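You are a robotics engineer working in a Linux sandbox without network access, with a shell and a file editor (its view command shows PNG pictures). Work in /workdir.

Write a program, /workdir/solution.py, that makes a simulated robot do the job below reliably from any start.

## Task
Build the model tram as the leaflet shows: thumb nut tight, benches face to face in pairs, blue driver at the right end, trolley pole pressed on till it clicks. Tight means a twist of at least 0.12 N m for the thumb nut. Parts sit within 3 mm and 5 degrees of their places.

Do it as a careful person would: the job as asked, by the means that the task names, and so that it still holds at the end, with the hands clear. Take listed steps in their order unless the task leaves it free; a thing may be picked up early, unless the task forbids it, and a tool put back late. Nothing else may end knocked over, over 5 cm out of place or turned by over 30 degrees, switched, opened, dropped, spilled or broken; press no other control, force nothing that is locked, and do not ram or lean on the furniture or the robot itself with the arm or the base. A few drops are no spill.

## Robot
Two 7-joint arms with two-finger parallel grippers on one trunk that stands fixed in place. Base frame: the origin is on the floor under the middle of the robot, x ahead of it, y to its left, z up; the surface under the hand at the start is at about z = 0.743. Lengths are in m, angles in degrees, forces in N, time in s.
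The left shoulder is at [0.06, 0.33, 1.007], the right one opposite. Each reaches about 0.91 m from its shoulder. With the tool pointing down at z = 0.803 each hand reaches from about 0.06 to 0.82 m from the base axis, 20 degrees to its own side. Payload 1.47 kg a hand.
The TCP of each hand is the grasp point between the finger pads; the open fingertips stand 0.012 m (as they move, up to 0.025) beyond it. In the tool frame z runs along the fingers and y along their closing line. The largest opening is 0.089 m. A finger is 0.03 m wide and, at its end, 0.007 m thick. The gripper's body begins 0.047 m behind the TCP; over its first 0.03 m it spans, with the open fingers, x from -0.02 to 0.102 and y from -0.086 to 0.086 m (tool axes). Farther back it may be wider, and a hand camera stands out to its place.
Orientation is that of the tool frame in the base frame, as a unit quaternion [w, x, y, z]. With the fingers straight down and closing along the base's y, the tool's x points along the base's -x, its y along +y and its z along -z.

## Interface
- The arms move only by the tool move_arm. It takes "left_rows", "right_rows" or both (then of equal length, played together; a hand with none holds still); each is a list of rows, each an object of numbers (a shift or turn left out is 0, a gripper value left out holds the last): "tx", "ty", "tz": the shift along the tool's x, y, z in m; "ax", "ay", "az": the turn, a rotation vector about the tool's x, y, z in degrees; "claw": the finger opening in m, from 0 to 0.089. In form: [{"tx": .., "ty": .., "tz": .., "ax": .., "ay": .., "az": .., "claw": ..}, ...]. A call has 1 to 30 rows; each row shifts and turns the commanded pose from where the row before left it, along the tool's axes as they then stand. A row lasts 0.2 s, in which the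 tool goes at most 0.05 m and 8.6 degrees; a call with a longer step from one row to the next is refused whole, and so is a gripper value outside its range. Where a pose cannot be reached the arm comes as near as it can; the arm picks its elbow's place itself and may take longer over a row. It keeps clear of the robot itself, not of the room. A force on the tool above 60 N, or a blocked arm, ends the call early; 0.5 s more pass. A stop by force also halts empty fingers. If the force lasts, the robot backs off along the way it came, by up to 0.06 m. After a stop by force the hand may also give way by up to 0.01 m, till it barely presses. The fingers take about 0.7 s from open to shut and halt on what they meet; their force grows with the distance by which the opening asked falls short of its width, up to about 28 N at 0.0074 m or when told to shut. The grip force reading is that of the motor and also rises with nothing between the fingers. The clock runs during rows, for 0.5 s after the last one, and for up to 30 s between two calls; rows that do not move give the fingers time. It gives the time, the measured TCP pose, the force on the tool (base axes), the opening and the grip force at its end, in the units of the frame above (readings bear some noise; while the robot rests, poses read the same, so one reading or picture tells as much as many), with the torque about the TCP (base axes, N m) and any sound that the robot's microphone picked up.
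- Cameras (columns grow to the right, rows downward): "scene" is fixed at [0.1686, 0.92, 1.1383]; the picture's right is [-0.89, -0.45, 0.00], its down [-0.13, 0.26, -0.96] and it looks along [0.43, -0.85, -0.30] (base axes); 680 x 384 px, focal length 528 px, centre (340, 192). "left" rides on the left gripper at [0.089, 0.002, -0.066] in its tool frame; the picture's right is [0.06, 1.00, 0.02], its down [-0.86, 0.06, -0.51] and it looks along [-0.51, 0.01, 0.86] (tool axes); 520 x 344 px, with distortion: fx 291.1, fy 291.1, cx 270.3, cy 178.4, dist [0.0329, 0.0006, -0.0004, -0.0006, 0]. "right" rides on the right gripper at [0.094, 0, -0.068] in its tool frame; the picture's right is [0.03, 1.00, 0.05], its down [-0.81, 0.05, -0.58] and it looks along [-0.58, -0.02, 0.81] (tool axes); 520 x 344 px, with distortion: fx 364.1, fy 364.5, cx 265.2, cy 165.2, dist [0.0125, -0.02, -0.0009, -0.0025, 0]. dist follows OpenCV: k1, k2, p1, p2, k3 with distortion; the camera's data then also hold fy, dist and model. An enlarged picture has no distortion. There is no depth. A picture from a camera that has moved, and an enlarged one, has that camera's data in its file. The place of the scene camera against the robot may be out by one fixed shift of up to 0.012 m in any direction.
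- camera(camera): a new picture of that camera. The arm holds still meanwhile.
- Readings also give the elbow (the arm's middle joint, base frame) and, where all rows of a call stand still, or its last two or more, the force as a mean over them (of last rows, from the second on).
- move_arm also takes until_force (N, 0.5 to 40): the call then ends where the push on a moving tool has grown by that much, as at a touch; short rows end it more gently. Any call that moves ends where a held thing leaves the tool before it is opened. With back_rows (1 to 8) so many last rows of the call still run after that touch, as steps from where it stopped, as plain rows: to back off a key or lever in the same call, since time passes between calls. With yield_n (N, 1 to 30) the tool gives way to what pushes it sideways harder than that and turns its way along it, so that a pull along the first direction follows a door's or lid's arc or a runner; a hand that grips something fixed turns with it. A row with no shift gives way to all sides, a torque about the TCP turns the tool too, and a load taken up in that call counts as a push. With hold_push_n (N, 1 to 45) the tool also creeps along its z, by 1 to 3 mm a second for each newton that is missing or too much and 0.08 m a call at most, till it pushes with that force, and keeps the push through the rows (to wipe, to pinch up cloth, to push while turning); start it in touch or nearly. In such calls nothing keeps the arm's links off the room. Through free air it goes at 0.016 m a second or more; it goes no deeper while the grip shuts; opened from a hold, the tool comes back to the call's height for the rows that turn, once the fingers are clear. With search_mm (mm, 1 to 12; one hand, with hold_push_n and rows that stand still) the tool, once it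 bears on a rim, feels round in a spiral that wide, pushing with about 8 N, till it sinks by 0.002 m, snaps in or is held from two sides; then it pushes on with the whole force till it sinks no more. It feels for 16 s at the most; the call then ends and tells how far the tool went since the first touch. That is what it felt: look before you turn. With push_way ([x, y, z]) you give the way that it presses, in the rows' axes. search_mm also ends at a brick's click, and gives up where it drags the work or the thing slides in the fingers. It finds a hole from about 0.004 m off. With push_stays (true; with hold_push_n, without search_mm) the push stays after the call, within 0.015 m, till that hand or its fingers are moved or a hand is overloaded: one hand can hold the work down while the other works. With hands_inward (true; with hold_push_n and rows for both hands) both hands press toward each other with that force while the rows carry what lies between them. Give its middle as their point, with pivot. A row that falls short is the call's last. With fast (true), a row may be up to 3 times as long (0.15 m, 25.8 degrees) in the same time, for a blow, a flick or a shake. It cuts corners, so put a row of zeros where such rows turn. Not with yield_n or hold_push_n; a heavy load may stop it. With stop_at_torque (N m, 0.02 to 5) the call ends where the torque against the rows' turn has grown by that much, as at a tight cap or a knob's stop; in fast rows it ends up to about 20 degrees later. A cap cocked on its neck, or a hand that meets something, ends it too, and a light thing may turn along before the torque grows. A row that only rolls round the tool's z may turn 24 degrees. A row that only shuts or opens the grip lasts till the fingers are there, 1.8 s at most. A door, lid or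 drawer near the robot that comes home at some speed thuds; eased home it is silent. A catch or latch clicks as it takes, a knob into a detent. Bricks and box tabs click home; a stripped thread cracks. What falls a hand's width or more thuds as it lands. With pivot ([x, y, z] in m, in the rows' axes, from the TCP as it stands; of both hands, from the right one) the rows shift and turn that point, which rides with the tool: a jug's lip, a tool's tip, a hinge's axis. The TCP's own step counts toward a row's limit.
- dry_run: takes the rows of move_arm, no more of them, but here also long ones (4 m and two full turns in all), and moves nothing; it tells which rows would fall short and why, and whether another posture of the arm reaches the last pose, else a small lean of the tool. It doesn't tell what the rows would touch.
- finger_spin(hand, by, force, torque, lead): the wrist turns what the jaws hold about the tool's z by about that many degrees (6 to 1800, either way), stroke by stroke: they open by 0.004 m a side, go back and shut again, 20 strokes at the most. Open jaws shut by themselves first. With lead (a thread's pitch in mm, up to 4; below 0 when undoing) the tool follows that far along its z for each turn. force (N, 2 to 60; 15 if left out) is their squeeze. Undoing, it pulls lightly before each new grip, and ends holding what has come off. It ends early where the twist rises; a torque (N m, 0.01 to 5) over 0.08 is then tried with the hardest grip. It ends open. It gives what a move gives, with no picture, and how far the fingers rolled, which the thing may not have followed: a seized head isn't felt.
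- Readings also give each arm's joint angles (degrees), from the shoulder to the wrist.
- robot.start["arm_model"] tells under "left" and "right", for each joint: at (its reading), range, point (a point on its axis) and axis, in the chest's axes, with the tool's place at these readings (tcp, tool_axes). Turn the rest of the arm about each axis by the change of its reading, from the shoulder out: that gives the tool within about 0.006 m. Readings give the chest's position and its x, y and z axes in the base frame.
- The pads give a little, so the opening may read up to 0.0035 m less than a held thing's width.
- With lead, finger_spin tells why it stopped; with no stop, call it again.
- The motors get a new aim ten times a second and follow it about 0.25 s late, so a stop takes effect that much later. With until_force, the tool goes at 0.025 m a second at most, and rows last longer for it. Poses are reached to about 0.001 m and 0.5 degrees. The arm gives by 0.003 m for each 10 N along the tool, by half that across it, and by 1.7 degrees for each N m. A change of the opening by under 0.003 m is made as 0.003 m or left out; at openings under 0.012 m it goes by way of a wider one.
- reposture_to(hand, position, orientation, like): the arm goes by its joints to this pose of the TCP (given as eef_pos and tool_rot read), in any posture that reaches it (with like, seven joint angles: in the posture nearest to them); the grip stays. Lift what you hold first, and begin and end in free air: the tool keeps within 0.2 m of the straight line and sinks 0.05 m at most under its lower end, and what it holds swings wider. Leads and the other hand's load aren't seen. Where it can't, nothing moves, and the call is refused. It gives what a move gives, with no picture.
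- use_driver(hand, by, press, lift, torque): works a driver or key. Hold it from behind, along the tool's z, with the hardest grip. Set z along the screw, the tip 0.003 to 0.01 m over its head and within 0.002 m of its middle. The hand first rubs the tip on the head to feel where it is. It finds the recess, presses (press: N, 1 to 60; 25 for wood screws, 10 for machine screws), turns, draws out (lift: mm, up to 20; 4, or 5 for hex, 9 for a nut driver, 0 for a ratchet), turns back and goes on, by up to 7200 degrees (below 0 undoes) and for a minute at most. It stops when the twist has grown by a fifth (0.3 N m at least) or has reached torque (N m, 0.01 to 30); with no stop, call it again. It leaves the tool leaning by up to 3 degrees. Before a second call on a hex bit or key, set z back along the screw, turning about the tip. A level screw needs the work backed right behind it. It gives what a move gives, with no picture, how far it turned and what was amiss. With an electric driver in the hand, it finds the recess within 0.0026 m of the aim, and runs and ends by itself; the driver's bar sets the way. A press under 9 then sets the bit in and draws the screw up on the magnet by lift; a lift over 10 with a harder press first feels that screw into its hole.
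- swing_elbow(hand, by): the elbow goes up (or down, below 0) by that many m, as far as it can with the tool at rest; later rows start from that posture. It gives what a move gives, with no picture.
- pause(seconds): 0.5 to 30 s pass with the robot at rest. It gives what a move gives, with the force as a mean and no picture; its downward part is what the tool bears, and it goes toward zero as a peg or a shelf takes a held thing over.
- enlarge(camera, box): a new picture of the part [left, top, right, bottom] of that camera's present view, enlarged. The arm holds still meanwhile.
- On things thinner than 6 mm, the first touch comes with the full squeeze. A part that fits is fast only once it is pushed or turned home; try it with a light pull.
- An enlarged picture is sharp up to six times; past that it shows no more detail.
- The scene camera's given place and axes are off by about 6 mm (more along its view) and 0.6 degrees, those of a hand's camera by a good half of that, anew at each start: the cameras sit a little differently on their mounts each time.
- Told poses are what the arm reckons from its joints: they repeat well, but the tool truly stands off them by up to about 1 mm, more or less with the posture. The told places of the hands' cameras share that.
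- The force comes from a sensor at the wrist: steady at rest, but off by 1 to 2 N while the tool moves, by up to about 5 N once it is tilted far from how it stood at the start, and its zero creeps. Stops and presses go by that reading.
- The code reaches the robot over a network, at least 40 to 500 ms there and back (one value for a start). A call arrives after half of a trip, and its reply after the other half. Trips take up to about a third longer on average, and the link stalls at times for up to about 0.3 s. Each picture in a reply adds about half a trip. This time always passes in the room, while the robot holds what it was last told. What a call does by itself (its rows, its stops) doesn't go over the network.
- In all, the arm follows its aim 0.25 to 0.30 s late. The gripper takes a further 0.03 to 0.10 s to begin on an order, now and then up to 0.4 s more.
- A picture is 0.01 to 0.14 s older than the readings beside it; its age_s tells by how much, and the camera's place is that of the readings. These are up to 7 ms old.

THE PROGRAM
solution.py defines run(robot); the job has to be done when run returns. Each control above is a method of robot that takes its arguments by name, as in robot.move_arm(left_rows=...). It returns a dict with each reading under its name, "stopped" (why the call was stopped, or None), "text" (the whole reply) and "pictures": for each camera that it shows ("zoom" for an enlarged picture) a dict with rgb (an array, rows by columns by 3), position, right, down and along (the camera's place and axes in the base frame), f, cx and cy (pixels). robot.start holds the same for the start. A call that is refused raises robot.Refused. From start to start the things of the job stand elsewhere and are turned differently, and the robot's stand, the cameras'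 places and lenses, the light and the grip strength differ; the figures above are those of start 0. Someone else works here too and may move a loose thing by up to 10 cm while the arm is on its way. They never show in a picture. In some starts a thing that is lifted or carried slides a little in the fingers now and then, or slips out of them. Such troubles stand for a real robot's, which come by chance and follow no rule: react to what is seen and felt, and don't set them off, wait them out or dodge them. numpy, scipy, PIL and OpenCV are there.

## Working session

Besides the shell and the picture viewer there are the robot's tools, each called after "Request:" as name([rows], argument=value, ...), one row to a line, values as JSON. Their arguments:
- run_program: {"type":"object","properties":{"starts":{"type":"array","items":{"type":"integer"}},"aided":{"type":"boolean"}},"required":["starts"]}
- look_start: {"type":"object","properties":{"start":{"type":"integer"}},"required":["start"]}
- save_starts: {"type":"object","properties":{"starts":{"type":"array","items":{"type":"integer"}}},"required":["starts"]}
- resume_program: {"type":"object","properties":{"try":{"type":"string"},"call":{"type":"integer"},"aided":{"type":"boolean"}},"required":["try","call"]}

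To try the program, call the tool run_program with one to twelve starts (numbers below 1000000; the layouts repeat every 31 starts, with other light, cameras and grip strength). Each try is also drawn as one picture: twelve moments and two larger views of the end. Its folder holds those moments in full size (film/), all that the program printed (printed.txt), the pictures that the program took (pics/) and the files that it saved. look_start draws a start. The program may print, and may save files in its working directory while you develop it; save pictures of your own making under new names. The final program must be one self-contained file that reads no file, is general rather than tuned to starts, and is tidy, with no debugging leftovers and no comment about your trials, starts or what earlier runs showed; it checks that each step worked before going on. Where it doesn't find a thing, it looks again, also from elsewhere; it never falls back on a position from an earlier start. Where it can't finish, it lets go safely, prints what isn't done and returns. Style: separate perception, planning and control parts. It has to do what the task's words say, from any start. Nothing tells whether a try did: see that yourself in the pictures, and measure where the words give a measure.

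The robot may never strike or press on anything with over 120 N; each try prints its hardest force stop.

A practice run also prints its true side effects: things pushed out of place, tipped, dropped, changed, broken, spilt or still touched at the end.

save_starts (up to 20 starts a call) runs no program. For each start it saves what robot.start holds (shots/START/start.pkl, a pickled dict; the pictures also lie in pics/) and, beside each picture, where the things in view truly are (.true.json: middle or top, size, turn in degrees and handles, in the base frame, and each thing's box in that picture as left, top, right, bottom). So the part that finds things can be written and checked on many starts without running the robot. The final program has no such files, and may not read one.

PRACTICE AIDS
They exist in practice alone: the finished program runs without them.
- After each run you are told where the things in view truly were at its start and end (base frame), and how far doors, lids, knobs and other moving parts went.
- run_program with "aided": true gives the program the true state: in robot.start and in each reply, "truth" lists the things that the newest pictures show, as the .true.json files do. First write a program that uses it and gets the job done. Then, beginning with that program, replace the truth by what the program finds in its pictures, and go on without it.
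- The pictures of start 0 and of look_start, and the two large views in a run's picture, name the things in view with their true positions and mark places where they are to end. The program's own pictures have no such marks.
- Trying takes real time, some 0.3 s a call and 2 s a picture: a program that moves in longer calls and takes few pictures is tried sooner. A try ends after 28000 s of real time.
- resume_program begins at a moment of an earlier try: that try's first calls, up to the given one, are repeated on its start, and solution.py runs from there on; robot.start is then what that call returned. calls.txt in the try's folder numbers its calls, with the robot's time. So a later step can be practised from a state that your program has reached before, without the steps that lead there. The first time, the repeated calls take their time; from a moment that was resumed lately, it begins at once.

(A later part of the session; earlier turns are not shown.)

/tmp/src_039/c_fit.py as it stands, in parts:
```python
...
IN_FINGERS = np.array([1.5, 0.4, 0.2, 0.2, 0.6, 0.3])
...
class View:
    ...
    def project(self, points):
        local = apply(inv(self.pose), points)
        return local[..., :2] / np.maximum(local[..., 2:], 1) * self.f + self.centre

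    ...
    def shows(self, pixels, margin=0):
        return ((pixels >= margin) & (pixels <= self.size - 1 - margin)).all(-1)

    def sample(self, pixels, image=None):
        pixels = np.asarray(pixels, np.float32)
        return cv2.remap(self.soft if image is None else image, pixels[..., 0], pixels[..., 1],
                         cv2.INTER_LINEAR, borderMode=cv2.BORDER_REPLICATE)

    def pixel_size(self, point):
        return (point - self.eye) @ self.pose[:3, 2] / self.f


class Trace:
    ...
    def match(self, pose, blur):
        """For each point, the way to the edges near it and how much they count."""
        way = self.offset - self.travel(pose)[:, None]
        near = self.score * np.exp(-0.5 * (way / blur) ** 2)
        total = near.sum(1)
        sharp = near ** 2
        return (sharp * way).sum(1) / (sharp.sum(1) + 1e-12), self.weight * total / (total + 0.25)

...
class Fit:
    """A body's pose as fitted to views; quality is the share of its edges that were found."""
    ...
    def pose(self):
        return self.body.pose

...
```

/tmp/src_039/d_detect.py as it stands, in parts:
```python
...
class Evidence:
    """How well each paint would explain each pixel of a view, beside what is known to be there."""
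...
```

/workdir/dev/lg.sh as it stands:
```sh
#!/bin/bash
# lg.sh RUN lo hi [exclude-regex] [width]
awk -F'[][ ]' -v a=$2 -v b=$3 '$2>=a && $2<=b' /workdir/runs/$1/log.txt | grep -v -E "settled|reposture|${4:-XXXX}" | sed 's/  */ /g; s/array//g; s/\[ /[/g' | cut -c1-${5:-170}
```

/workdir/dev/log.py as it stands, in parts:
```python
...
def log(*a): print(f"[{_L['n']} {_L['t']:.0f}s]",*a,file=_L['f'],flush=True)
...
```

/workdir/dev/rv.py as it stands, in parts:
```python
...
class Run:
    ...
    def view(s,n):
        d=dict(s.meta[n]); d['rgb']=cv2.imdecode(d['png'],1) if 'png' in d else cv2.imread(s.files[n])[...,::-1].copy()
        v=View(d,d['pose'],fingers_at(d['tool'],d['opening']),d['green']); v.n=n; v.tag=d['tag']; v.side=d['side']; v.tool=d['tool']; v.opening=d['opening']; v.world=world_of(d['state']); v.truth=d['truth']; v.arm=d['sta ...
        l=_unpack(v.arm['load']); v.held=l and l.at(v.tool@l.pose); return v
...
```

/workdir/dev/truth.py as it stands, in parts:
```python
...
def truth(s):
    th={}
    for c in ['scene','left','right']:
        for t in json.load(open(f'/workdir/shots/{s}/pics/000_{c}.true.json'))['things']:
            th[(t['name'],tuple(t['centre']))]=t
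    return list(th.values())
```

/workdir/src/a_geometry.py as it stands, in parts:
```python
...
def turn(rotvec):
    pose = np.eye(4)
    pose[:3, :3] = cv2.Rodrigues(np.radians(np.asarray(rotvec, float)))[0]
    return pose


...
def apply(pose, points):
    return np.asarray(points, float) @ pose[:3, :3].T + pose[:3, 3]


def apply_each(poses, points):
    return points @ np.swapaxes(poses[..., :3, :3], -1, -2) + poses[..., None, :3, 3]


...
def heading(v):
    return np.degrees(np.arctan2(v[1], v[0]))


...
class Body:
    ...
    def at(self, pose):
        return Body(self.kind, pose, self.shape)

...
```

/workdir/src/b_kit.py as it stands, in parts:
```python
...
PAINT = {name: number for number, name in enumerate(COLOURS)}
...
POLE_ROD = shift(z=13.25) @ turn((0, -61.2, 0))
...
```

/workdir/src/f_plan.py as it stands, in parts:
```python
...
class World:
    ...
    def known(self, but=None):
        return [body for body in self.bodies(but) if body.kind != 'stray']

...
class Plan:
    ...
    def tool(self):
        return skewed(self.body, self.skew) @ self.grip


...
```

```bash
cd /workdir; grep -n "PLAN trolley" runs/0{36,39,43}*/log.txt | sed 's/  */ /g' | cut -c1-170; dev/lg.sh 043_start18 1190 1400 | tail -42
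```

```text
runs/036_start35/log.txt:471:[1115 1898s] PLAN trolley pole right pole [ 773. -295. 748.] cost 8.6 w2.3 lean 8 [492. 15. 752.]
runs/036_start35/log.txt:478:[1133 1929s] PLAN trolley pole right pole [460. 30. 748.] cost 15.6 w2.3 lean 53 handover
runs/036_start36/log.txt:394:[790 1381s] PLAN trolley pole right pole [ 625. -105. 741.] cost 4.5 w2.3 lean 7 [510. -11. 746.]
runs/036_start36/log.txt:402:[810 1418s] PLAN trolley pole right pole [531. -40. 742.] cost 16.5 w2.3 lean 53 handover
runs/036_start36/log.txt:409:[836 1466s] PLAN trolley pole right pole [531. -40. 742.] cost 16.5 w2.3 lean 53 handover
runs/036_start9/log.txt:425:[868 1553s] PLAN trolley pole right pole [ 688. -257. 753.] cost 19.5 w2.3 lean 60 handover
runs/039_start35/log.txt:383:[762 1301s] PLAN trolley pole right pole [ 773. -295. 748.] cost 28.3 w2.3 lean 22 up [0.2 1. 0. ] [ 757. -325. 752.] [0.2 1. 0. ] to 23
runs/039_start35/log.txt:390:[779 1337s] PLAN trolley pole right pole [ 761. -360. 748.] cost 12.9 w2.3 lean 38 up [0.2 1. 0. ] handover
runs/039_start37/log.txt:409:[851 1780s] PLAN trolley pole right pole [ 663. -382. 755.] cost 22.2 w2.3 lean 8 up [0.2 1. 0. ] [ 620. -469. 759.] [0.2 1. 0. ] to 9
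runs/039_start37/log.txt:416:[867 1819s] PLAN trolley pole right pole [ 600. -440. 756.] cost 14.1 w2.3 lean 38 up [0.2 1. 0. ] handover
runs/039_start9/log.txt:429:[895 1657s] PLAN trolley pole right pole [ 688. -257. 754.] cost 17.4 w2.3 lean 45 up [0.3 1. 0. ] handover
runs/043_start15/log.txt:492:[1138 2022s] PLAN trolley pole right pole [ 730. -330. 745.] skew 0 cost 23.1 w2.3 lean 8 up [ 0.2 -1. -0. ] [ 545. -288. 750.] [ 0.2 -1. 0. 
runs/043_start15/log.txt:499:[1157 2066s] PLAN trolley pole right pole [ 561. -320. 746.] skew 0 cost 14.3 w2.3 lean 38 up [ 0.2 -1. 0. ] handover
runs/043_start16/log.txt:471:[1099 1894s] PLAN trolley pole right pole [ 801. -220. 751.] skew 0 cost 27.7 w2.3 lean 24 up [0.2 1. 0. ] [ 580. -349. 755.] [0.2 1. 0. ] to
runs/043_start16/log.txt:478:[1115 1928s] PLAN trolley pole left pole [ 560. -321. 751.] skew 0 cost 12.9 w2.3 lean 38 up [0.2 1. 0. ] handover
runs/043_start18/log.txt:538:[1296 2138s] PLAN trolley pole right pole [ 659. -410. 748.] skew 0 cost 22.0 w2.3 lean 8 up [0.2 1. 0. ] [ 620. -469. 752.] [0.2 1. 0. ] to 
runs/043_start18/log.txt:545:[1313 2172s] PLAN trolley pole right pole [ 600. -440. 748.] skew 0 cost 14.1 w2.3 lean 38 up [0.2 1. 0. ] handover
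[1269 2097s] fit line_up roof q=0.88 n=422 [-0.63 -0.04 -0.1 0. -0. -0.15]
[1273 2101s] fit check_load box q=0.94 n=923 [-0.63 0.48 -0.12 -0.09 0.16 0.04]
[1273 2101s] fit check_load box q=0.94 n=925 [-0.55 0.49 -0.2 -0.25 0.16 -0.08]
[1273 2101s] fit line_up roof q=0.73 n=467 [0.42 0. -0.05 -0. 0. 0.07]
[1275 2106s] felt True 2.91 above goal; xy [0.86 -0.41] F [-0.7 0.9 1.5]
[1276 2111s] slipped in: F [-1.4 1.1 2.5] at [-0.43 -0.36 -0.54]
[1277 2112s] felt False 4.47 above goal; xy [0.13 0.26] F [-0.2 0.8 5.7]
[1277 2112s] HEIGHT left destination box -0.54 F [-0.2 0.8 5.7] T [-0.13 -0.13 -0.02] off [-0.33 0.14 -0.54]
[1280 2115s] fit _is_seated roof q=0.73 n=285 [0.58 1.45 -1.09 0. -0. -0.04]
[1280 2115s] fit <genexpr> box q=0.96 n=454 [-0.02 0.42 0.84 0. 0. 0.08]
[1280 2115s] fit <genexpr> box q=0.96 n=458 [0.01 0.55 1.04 0.02 0.11 0.02]
[1296 2138s] PIN pole [659. -409. 748.] 12 (([659., -410., 748.]), ([0.17, 0.99, 0. ])) 0.84
[1296 2138s] PLAN trolley pole right pole [659. -410. 748.] skew 0 cost 22.0 w2.3 lean 8 up [0.2 1. 0. ] [620. -469. 752.] [0.2 1. 0. ] to 9
[1300 2149s] fit _fit_or_forget pole q=0.90 n=317 [0.19 -0.38 0.09 0. -0. -0.09]
[1304 2156s] grasp 4.1/2.3 [0.32 0. -0.02 -0. 0.21 -0. ] [-0.6 -1. -0.6]
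[1309 2165s] fit check_load pole q=0.78 n=205 [0.42 -0.12 -0.03 0.03 0.07 -0.25]
[1309 2165s] fit check_load pole q=0.81 n=204 [3.52 -0.66 -7.57 -0.08 -6.2 0.06]
[1311 2169s] felt True 5.17 above goal; xy [-0.44 0.41] F [-0.8 -1.2 -0.4]
[1311 2169s] note pole [600. -440. 748.] -99 [0.17 0.99 0.02]
[1313 2172s] PLAN trolley pole right pole [600. -440. 748.] skew 0 cost 14.1 w2.3 lean 38 up [0.2 1. 0. ] handover
[1317 2177s] fit _fit_or_forget pole q=0.80 n=374 [-0.92 1.96 -0.23 -0. -0. -0.78]
[1321 2184s] grasp 4.1/2.3 [0.09 0. 0.06 -0. 0.11 -0. ] [-0.2 -0.9 -0.2]
[1323 2185s] fit check_load pole q=0.77 n=127 [-0.18 -0.53 0.31 0.02 -0.75 0.17]
[1323 2185s] fit check_load pole q=0.84 n=123 [-2.58 -0.56 2.55 0.21 -1.6 0.55]
[1333 2204s] fit check_load pole q=0.61 n=537 [0.31 -0.04 0.04 0.04 0.6 0.31]
[1333 2204s] fit check_load pole q=0.73 n=564 [-2.44 0.21 2.08 0.07 -0.83 0.3 ]
[1337 2211s] grasp 24.1/24 [0.52 0. -0.39 0. -0.32 0. ] [-0.1 0.7 0. ]
[1344 2221s] fit check_load pole q=0.90 n=537 [0.19 -1.61 0.32 -0.82 -0.17 2.73]
[1344 2221s] fit check_load pole q=0.86 n=554 [0.08 -1.14 0.41 -1.16 -0.04 1.37]
[1350 2232s] fit check_load pole q=0.87 n=530 [-0.66 -0.14 0.46 -0.07 0.62 0.42]
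[1350 2232s] fit check_load pole q=0.89 n=532 [-0.92 -0.34 0.79 0.07 1.09 1.01]
[1350 2232s] fit line_up roof q=0.74 n=420 [0.51 -0.03 -0.37 -0. -0. 0.25]
[1354 2235s] fit check_load pole q=0.88 n=546 [-0.3 -0.26 0.3 -0.06 0.38 0.33]
[1354 2235s] fit check_load pole q=0.89 n=546 [-0.44 -0.39 0.49 0.01 0.67 0.67]
[1354 2235s] fit line_up roof q=0.85 n=419 [-0.16 0.05 0.04 -0. 0. 0.01]
[1357 2241s] felt True 6.56 above goal; xy [0.41 -0.4 ] F [-1.1 0.8 0.4]
[1357 2241s] HEIGHT trolley pole 1.58 F [-1.1 0.8 0.4] T [-0.09 -0.13 -0.01] off [0.13 0.45 1.58]
[1358 2244s] < pushed 10 ([-3.7, 2.0, 9.8], 0.8887)
[1359 2248s] < move_arm heard: snap
[1359 2248s] < pushed 17 ([-6.8, 4.9, 17.7], 0.8874)
[1360 2252s] < pushed 1 ([-1.1, 0.6, 1.8], 0.8878)
[1365 2260s] END real 2140 cpu 192 elbow -0.5151
```

```bash
cd /workdir/dev; ls ../runs/043_start18; sed -n '/^RESTING/,/^class Fit/p' ../src/c_fit.py | head -30; sed -n '/^class Fit/,/^def calibrate/p' ../src/c_fit.py; python3 rv.py 043_start18 1332-1356
```

```text
calls.txt
film
film.png
log.txt
pics
pins.pkl
printed.txt
solution.py
states.pkl
views.pkl
RESTING = np.array([20, 20, 0.15, 0.01, 0.01, 30])
LYING = np.array([20, 20, 1, 4, 4, 30.0])
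SEATED = np.array([1, 1, 0.4, 0.01, 0.01, 1])
NUDGED = np.array([5, 5, 0.4, 0.01, 0.01, 2])
LET_GO = np.array([2, 2, 0.7, 2, 2, 4])
UNMOVED = np.array([0.5, 0.5, 0.15, 0.01, 0.01, 0.15])
IN_FINGERS = np.array([1.5, 0.4, 0.2, 0.2, 0.6, 0.3])
HANDED_OVER = np.array([2, 0.4, 2, 1, 1.5, 1.5])
SLIDING = np.array([10, 0.5, 10, 0.5, 15, 0.5])


def table_colour(image):
    """The colour of the greenest wide area in a picture."""
    smooth = cv2.blur(image, (9, 9))
    r, g, b = np.moveaxis(np.log(smooth + 4), -1, 0)
    greenness = np.minimum(g - r, g - b)
    return np.median(smooth[greenness > np.percentile(greenness, 95) - 0.08], 0)


class View:
    """A picture without distortion, its camera's pose, the fingers in it, and the table's colour."""

    def __init__(self, picture, pose, fingers=(), green=None):
        self.rgb, self.pose, self.fingers = picture['rgb'], pose, list(fingers)
        self.f, self.centre = picture['f'], np.array([picture['cx'], picture['cy']]) - 0.5
        self.size = np.array(self.rgb.shape[1::-1])
        self.soft = cv2.GaussianBlur(self.rgb.astype(np.float32), (0, 0), 0.7)
        self.green = table_colour(self.soft) if green is None else green

    @property
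class Fit:
    """A body's pose as fitted to views; quality is the share of its edges that were found."""

    def __init__(self, body, views, others=(), freedom=RESTING, reach=4.0, axes=np.eye(3)):
        self.body, self.views, self.others = body.at(body.pose), views, others
        self.start, self.axes = body.pose, np.kron(np.eye(2), axes)
        self.freedom = np.asarray(freedom, float)
        self.stiffness = self.axes @ np.diag(self.freedom ** -2) @ self.axes.T
        self.quality, self.count, self.knowledge = 0.0, 0, self.stiffness
        while self._trace(reach):
            if reach > 1.0:
                self._sweep(reach)
            self._settle(reach)
            if reach <= 1.0:
                self._judge()
                break
            reach = max(1.0, reach / 3)

    @property
    def pose(self):
        return self.body.pose

    def _trace(self, reach):
        traces = [Trace(view, self.body, self.others, 1.3 * reach) for view in self.views]
        self.traces = [t for t in traces if len(t.points) >= 12]
        return bool(self.traces)

    def _sweep(self, reach):
        """Tries many small steps at once and takes the one that lays most edges on edges."""
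        limit = np.minimum(2 * self.freedom, np.repeat([reach, min(15, np.degrees(reach / self.body.shape.radius))], 3))
        slopes = [t.slopes(self.pose, self.body.middle) @ self.axes for t in self.traces]
        draws = np.random.default_rng(0).uniform(-1, 1, (1200, 6)) * limit
        draws[0] = 0
        best = np.zeros(6)
        for scale in (1, 0.3):
            steps = np.clip(best + draws * scale, -limit, limit)
            total = np.zeros(len(steps))
            for t, slope in zip(self.traces, slopes):
                some = np.arange(0, len(slope), 1 + len(slope) // 300)
                blur = max(1.0, 0.2 * scale * reach / t.pixel)
                grid = np.arange(-t.reach - 1, t.reach + 2)
                field = (t.score[some, :, None] * np.exp(-0.5 * ((t.offset[some, :, None] - grid) / blur) ** 2)).max(1)
                field[:, [0, -1]] = 0
                cell = np.clip(np.rint(slope[some] @ steps.T).astype(int) + t.reach + 1, 0, len(grid) - 1)
                total += t.weight[some] @ np.take_along_axis(field, cell, 1) / t.weight[some].sum()
            best = steps[np.argmax(total - 0.004 * ((steps / limit) ** 2).sum(1))]
        self.body.pose = nudge(self.pose, self.axes @ best, self.body.middle)

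    def _settle(self, reach):
        for share in (0.3, 0.25, 0.2, 0.15, 0.15, 0.12, 0.12, 0.12):
            middle = self.body.middle
            matrix = self.stiffness.copy()
            pull = -self.stiffness @ gap(self.pose, self.start, self.body.shape.middle)
            for t in self.traces:
                way, weight = t.match(self.pose, max(1.0, share * min(reach, 3) / t.pixel, 0.2 / t.pixel))
                slope = t.slopes(self.pose, middle)
                weight = weight * min(1, 60 / len(way)) / max(0.7, 0.12 / t.pixel) ** 2
                matrix += slope.T @ (slope * weight[:, None])
                pull += slope.T @ (way * weight)
            self.body.pose = nudge(self.pose, np.linalg.solve(matrix, pull), middle)
            self.knowledge = matrix

    def _judge(self):
        found = sum(t.weight @ t.support(self.pose) for t in self.traces)
        self.quality = found / sum(t.weight.sum() for t in self.traces)
        self.count = sum(len(t.points) for t in self.traces)


def calibrate(fits):
```

View /workdir/dev/v/a.png

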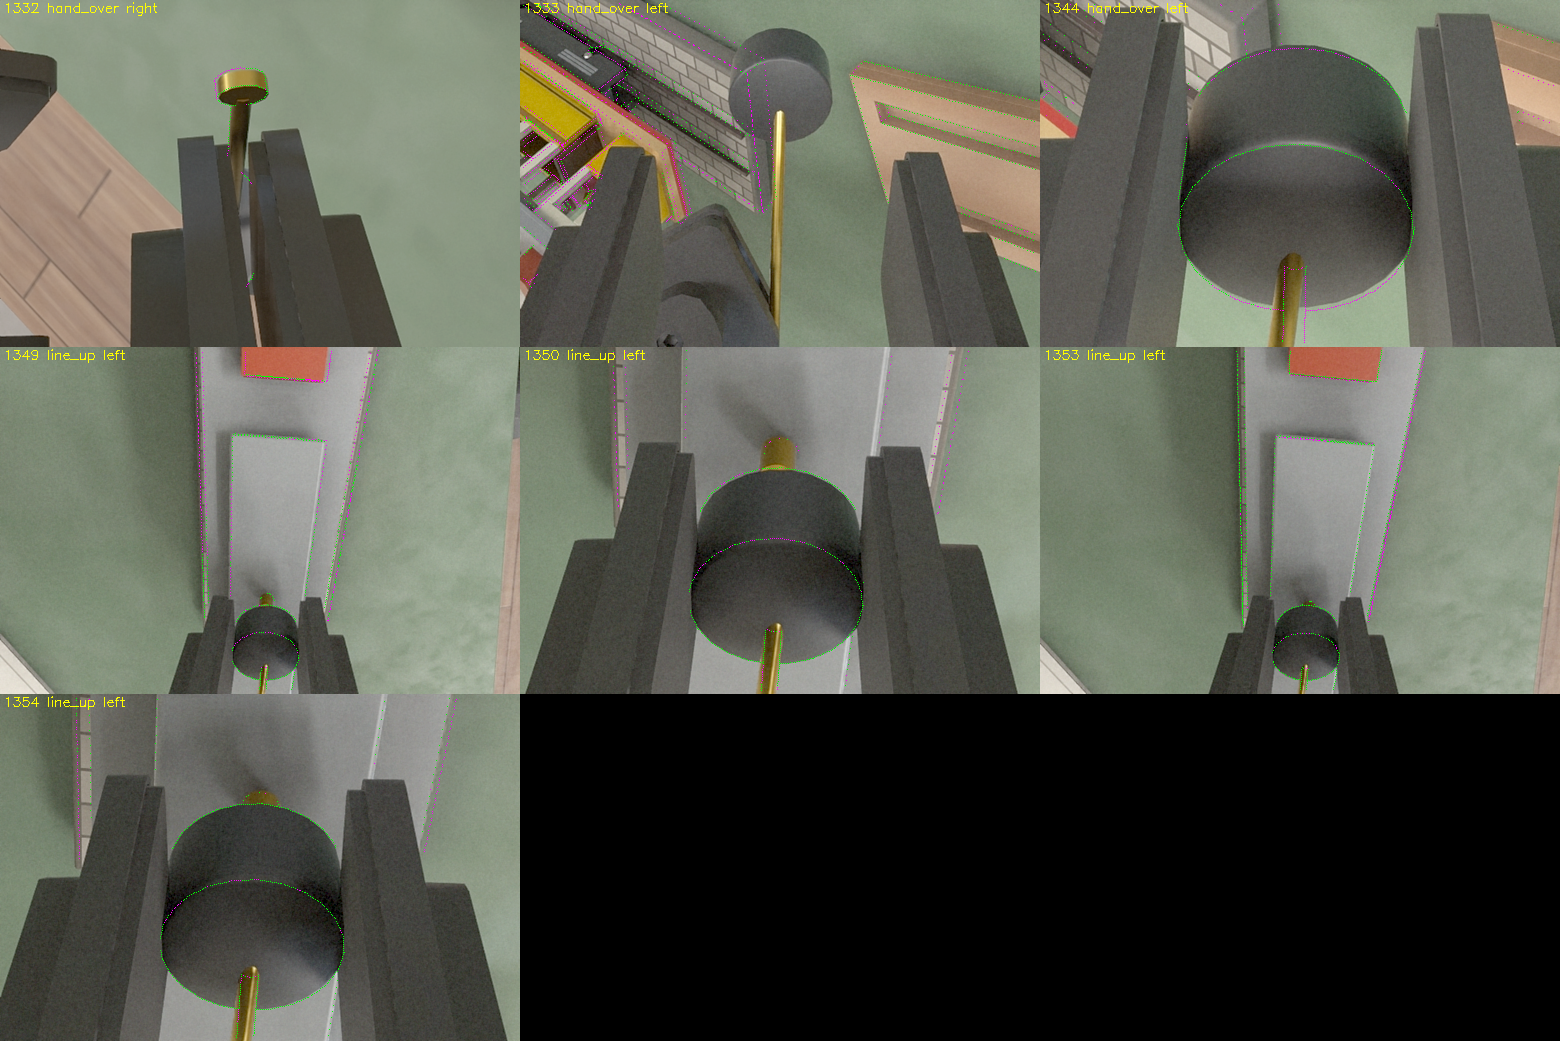

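```bash
cd /workdir/dev; cat > t27.py <<'E'
from rv import *
for name in sys.argv[1:]:
    R=Run(name); ns=[n for n,d in R.meta.items() if d['state']['arms'][d['side']]['load'] and d['state']['arms'][d['side']]['load'][0]=='pole' and d['opening']>20]
    for n in ns:
        v=R.view(n); out=[]
        for y in (-6,0,6):
            f=Fit(v.held.at(v.held.pose@turn(Z*y)),[v],v.world.known(),(2,.4,2,.2,1.5,8),2,v.tool[:3,:3]); out.append(f'{heading((inv(v.tool)@f.pose)[:,0]):.1f} q{f.quality:.2f}')
        tr=[t for t in (v.truth if isinstance(v.truth,list) else sum(v.truth.values(),[])) if 'pole' in t['name'] and 'rest' not in t['name']]
        print(name,n,v.tag,f'believed {heading((inv(v.tool)@v.held.pose)[:,0]):.1f} world {heading(v.held.pose[:,0]):.1f}',out,[{k:t[k] for k in t if k in('turn',)} for t in tr][:1])
E
python3 t27.py 043_start18 043_start15 039_start35 039_start37 039_start9
```

```text
043_start18 1344 hand_over believed -0.0 world 165.0 ['5.9 q0.93', '3.9 q0.92', '-5.8 q0.81'] []
043_start18 1349 line_up believed 2.7 world -110.9 ['7.5 q0.92', '3.8 q0.93', '-1.6 q0.85'] []
043_start18 1350 line_up believed 2.7 world -110.9 ['7.1 q0.89', '4.5 q0.89', '1.4 q0.83'] []
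043_start18 1353 line_up believed 3.2 world -110.2 ['7.2 q0.91', '3.6 q0.93', '-1.8 q0.84'] []
043_start18 1354 line_up believed 3.2 world -110.2 ['7.6 q0.88', '4.4 q0.90', '1.5 q0.84'] []
043_start15 1187 hand_over believed -0.0 world 15.6 ['1.7 q0.80', '-0.0 q0.92', '-3.3 q0.79'] []
043_start15 1190 line_up believed -0.3 world 78.2 ['6.9 q0.67', '-3.6 q0.82', '-6.3 q0.92'] []
043_start15 1191 line_up believed -0.3 world 78.2 ['5.3 q0.64', '-4.9 q0.82', '-7.7 q0.90'] []
043_start15 1194 line_up believed -3.0 world 78.8 ['1.2 q0.72', '-4.4 q0.90', '-6.0 q0.88'] []
043_start15 1195 line_up believed -3.0 world 78.8 ['-2.5 q0.78', '-5.2 q0.84', '-6.4 q0.86'] []
039_start35 809 hand_over believed -0.0 world 164.5 ['1.5 q0.77', '-0.7 q0.84', '-3.8 q0.76'] []
039_start35 815 line_up believed 0.6 world 76.3 ['1.0 q0.90', '0.2 q0.93', '-3.4 q0.80'] []
039_start35 816 line_up believed 0.6 world 76.3 ['4.7 q0.67', '-0.6 q0.86', '-0.8 q0.86'] []
039_start35 819 line_up believed 0.0 world 75.8 ['1.1 q0.89', '0.4 q0.91', '-2.8 q0.76'] []
039_start35 820 line_up believed 0.0 world 75.8 ['2.0 q0.80', '-0.3 q0.85', '-0.5 q0.85'] []
039_start37 899 hand_over believed -0.0 world 164.3 ['3.6 q0.52', '0.5 q0.53', '-5.5 q0.45'] []
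039_start37 903 line_up believed 0.3 world 74.1 ['5.3 q0.70', '-0.0 q0.91', '-2.8 q0.78'] []
039_start37 904 line_up believed 0.3 world 74.1 ['4.4 q0.70', '-0.6 q0.84', '-2.0 q0.78'] []
039_start37 907 line_up believed -0.2 world 74.1 ['3.1 q0.74', '0.1 q0.87', '-2.2 q0.79'] []
039_start37 908 line_up believed -0.2 world 74.1 ['1.5 q0.84', '-0.3 q0.85', '-1.9 q0.79'] []
039_start9 926 hand_over believed 0.0 world 146.5 ['1.0 q0.81', '-1.2 q0.84', '-1.9 q0.84'] []
039_start9 931 line_up believed -1.0 world -98.1 ['2.7 q0.83', '-0.3 q0.91', '-4.2 q0.77'] []
039_start9 932 line_up believed -1.0 world -98.1 ['0.6 q0.86', '0.3 q0.86', '-2.6 q0.76'] []
039_start9 935 line_up believed -0.3 world -97.4 ['2.9 q0.81', '-0.1 q0.91', '-3.6 q0.78'] []
039_start9 936 line_up believed -0.3 world -97.4 ['1.8 q0.81', '0.4 q0.86', '-1.9 q0.84'] []
```

```bash
cd /workdir/dev; sed -n '/^class View/,/^class Trace/p' ../src/c_fit.py | tail -45; cat > t27.py <<'E'
from rv import *
def swivel(view, pole, mode):
    angles, rod = np.arange(-30, 30, 0.25), apply(POLE_ROD, np.outer(range(6, 66), Z))
    if mode==0: m=Evidence(view, []).match[PAINT['brass']]
    else:
        r,g,b=np.moveaxis(np.log(view.soft+4),-1,0); m=np.clip((r-b-0.2)/0.2,0,1)
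    brass = cv2.GaussianBlur(m, (0, 0), 0.8 / view.pixel_size(pole.middle))
    pixels = view.project(apply_each(np.array([pole.pose @ turn(Z * a) for a in angles]), rod))
    shown = view.shows(pixels, 6).all(0)
    s=view.sample(pixels, brass)[:, shown].mean(1)
    return angles[s.argmax()],s.max(),shown.sum()
for name in sys.argv[1:]:
    R=Run(name); ns=[n for n,d in R.meta.items() if d['state']['arms'][d['side']]['load'] and d['state']['arms'][d['side']]['load'][0]=='pole' and d['opening']>20]
    for n in ns[1:]:
        v=R.view(n); out=[]
        f=Fit(v.held,[v],v.world.known(),IN_FINGERS,2,v.tool[:3,:3]); y=heading((inv(v.tool)@f.pose)[:,0])
        for mode in (0,1):
            a,s,c=swivel(v,f.body,mode); out.append(f'{y-a:.1f} s{s:.2f} n{c}')
        print(name,n,v.side,f'believed {y:.1f}',out)
E
python3 t27.py 043_start18 043_start15 039_start35 039_start37 039_start9 036_start35 036_start36
```

```text
class View:
    """A picture without distortion, its camera's pose, the fingers in it, and the table's colour."""

    def __init__(self, picture, pose, fingers=(), green=None):
        self.rgb, self.pose, self.fingers = picture['rgb'], pose, list(fingers)
        self.f, self.centre = picture['f'], np.array([picture['cx'], picture['cy']]) - 0.5
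        self.size = np.array(self.rgb.shape[1::-1])
        self.soft = cv2.GaussianBlur(self.rgb.astype(np.float32), (0, 0), 0.7)
        self.green = table_colour(self.soft) if green is None else green

    @property
    def eye(self):
        return self.pose[:3, 3]

    def project(self, points):
        local = apply(inv(self.pose), points)
        return local[..., :2] / np.maximum(local[..., 2:], 1) * self.f + self.centre

    def rays(self, pixels):
        flat = (np.asarray(pixels) - self.centre) / self.f
        return unit(np.concatenate([flat, np.ones_like(flat[..., :1])], -1) @ self.pose[:3, :3].T)

    def on_level(self, pixels, z):
        rays = self.rays(pixels)
        return self.eye + rays * (z - self.eye[2]) / np.minimum(rays[..., 2:], -1e-3)

    def shows(self, pixels, margin=0):
        return ((pixels >= margin) & (pixels <= self.size - 1 - margin)).all(-1)

    def sample(self, pixels, image=None):
        pixels = np.asarray(pixels, np.float32)
        return cv2.remap(self.soft if image is None else image, pixels[..., 0], pixels[..., 1],
                         cv2.INTER_LINEAR, borderMode=cv2.BORDER_REPLICATE)

    def pixel_size(self, point):
        return (point - self.eye) @ self.pose[:3, 2] / self.f


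class Trace:
043_start18 1349 left believed 2.9 ['5.1 s0.93 n4', '4.9 s0.93 n4']
043_start18 1350 left believed 3.1 ['5.3 s0.91 n5', '5.1 s0.91 n5']
043_start18 1353 left believed 3.2 ['5.2 s0.93 n4', '5.2 s0.92 n4']
043_start18 1354 left believed 3.4 ['5.4 s0.91 n5', '5.4 s0.91 n5']
043_start15 1190 left believed -0.4 ['-7.1 s0.91 n16', '-5.9 s0.98 n16']
043_start15 1191 left believed -0.5 ['-7.8 s0.88 n17', '-6.5 s0.97 n17']
043_start15 1194 left believed -3.5 ['-5.5 s0.90 n16', '-3.5 s0.97 n16']
043_start15 1195 left believed -3.8 ['-6.0 s0.87 n17', '-4.3 s0.95 n17']
039_start35 815 left believed 0.5 ['-0.3 s0.89 n23', '0.7 s0.98 n23']
039_start35 816 left believed -0.1 ['-0.8 s0.85 n23', '0.4 s0.97 n23']
039_start35 819 left believed 0.1 ['-0.4 s0.87 n23', '0.6 s0.97 n23']
039_start35 820 left believed -0.2 ['-0.7 s0.83 n24', '0.6 s0.96 n24']
039_start37 903 left believed 0.2 ['-1.3 s0.81 n23', '0.2 s0.97 n23']
039_start37 904 left believed -0.2 ['-0.7 s0.80 n25', '0.3 s0.96 n25']
039_start37 907 left believed -0.0 ['-1.8 s0.83 n23', '0.2 s0.96 n23']
039_start37 908 left believed -0.2 ['-1.0 s0.81 n25', '0.5 s0.95 n25']
039_start9 931 left believed -0.7 ['0.8 s0.87 n20', '-1.0 s0.97 n20']
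039_start9 932 left believed -0.4 ['0.1 s0.85 n21', '-1.6 s0.97 n21']
039_start9 935 left believed -0.3 ['2.0 s0.87 n20', '-0.5 s0.96 n20']
039_start9 936 left believed 0.1 ['1.4 s0.86 n21', '-0.9 s0.95 n21']
036_start35 1167 left believed 0.1 ['-0.4 s0.90 n22', '0.1 s0.98 n22']
036_start35 1168 left believed -0.1 ['-0.3 s0.86 n23', '0.7 s0.97 n23']
036_start35 1171 left believed 0.1 ['-0.6 s0.87 n22', '0.4 s0.97 n22']
036_start35 1172 left believed -0.2 ['-0.7 s0.84 n23', '0.6 s0.96 n23']
036_start36 873 left believed 0.3 ['1.5 s0.95 n9', '2.0 s0.93 n9']
036_start36 874 left believed 0.4 ['1.1 s0.95 n11', '1.6 s0.93 n11']
036_start36 877 left believed 0.4 ['1.4 s0.94 n9', '1.7 s0.92 n9']
036_start36 878 left believed 0.6 ['1.3 s0.94 n11', '1.6 s0.91 n11']
```

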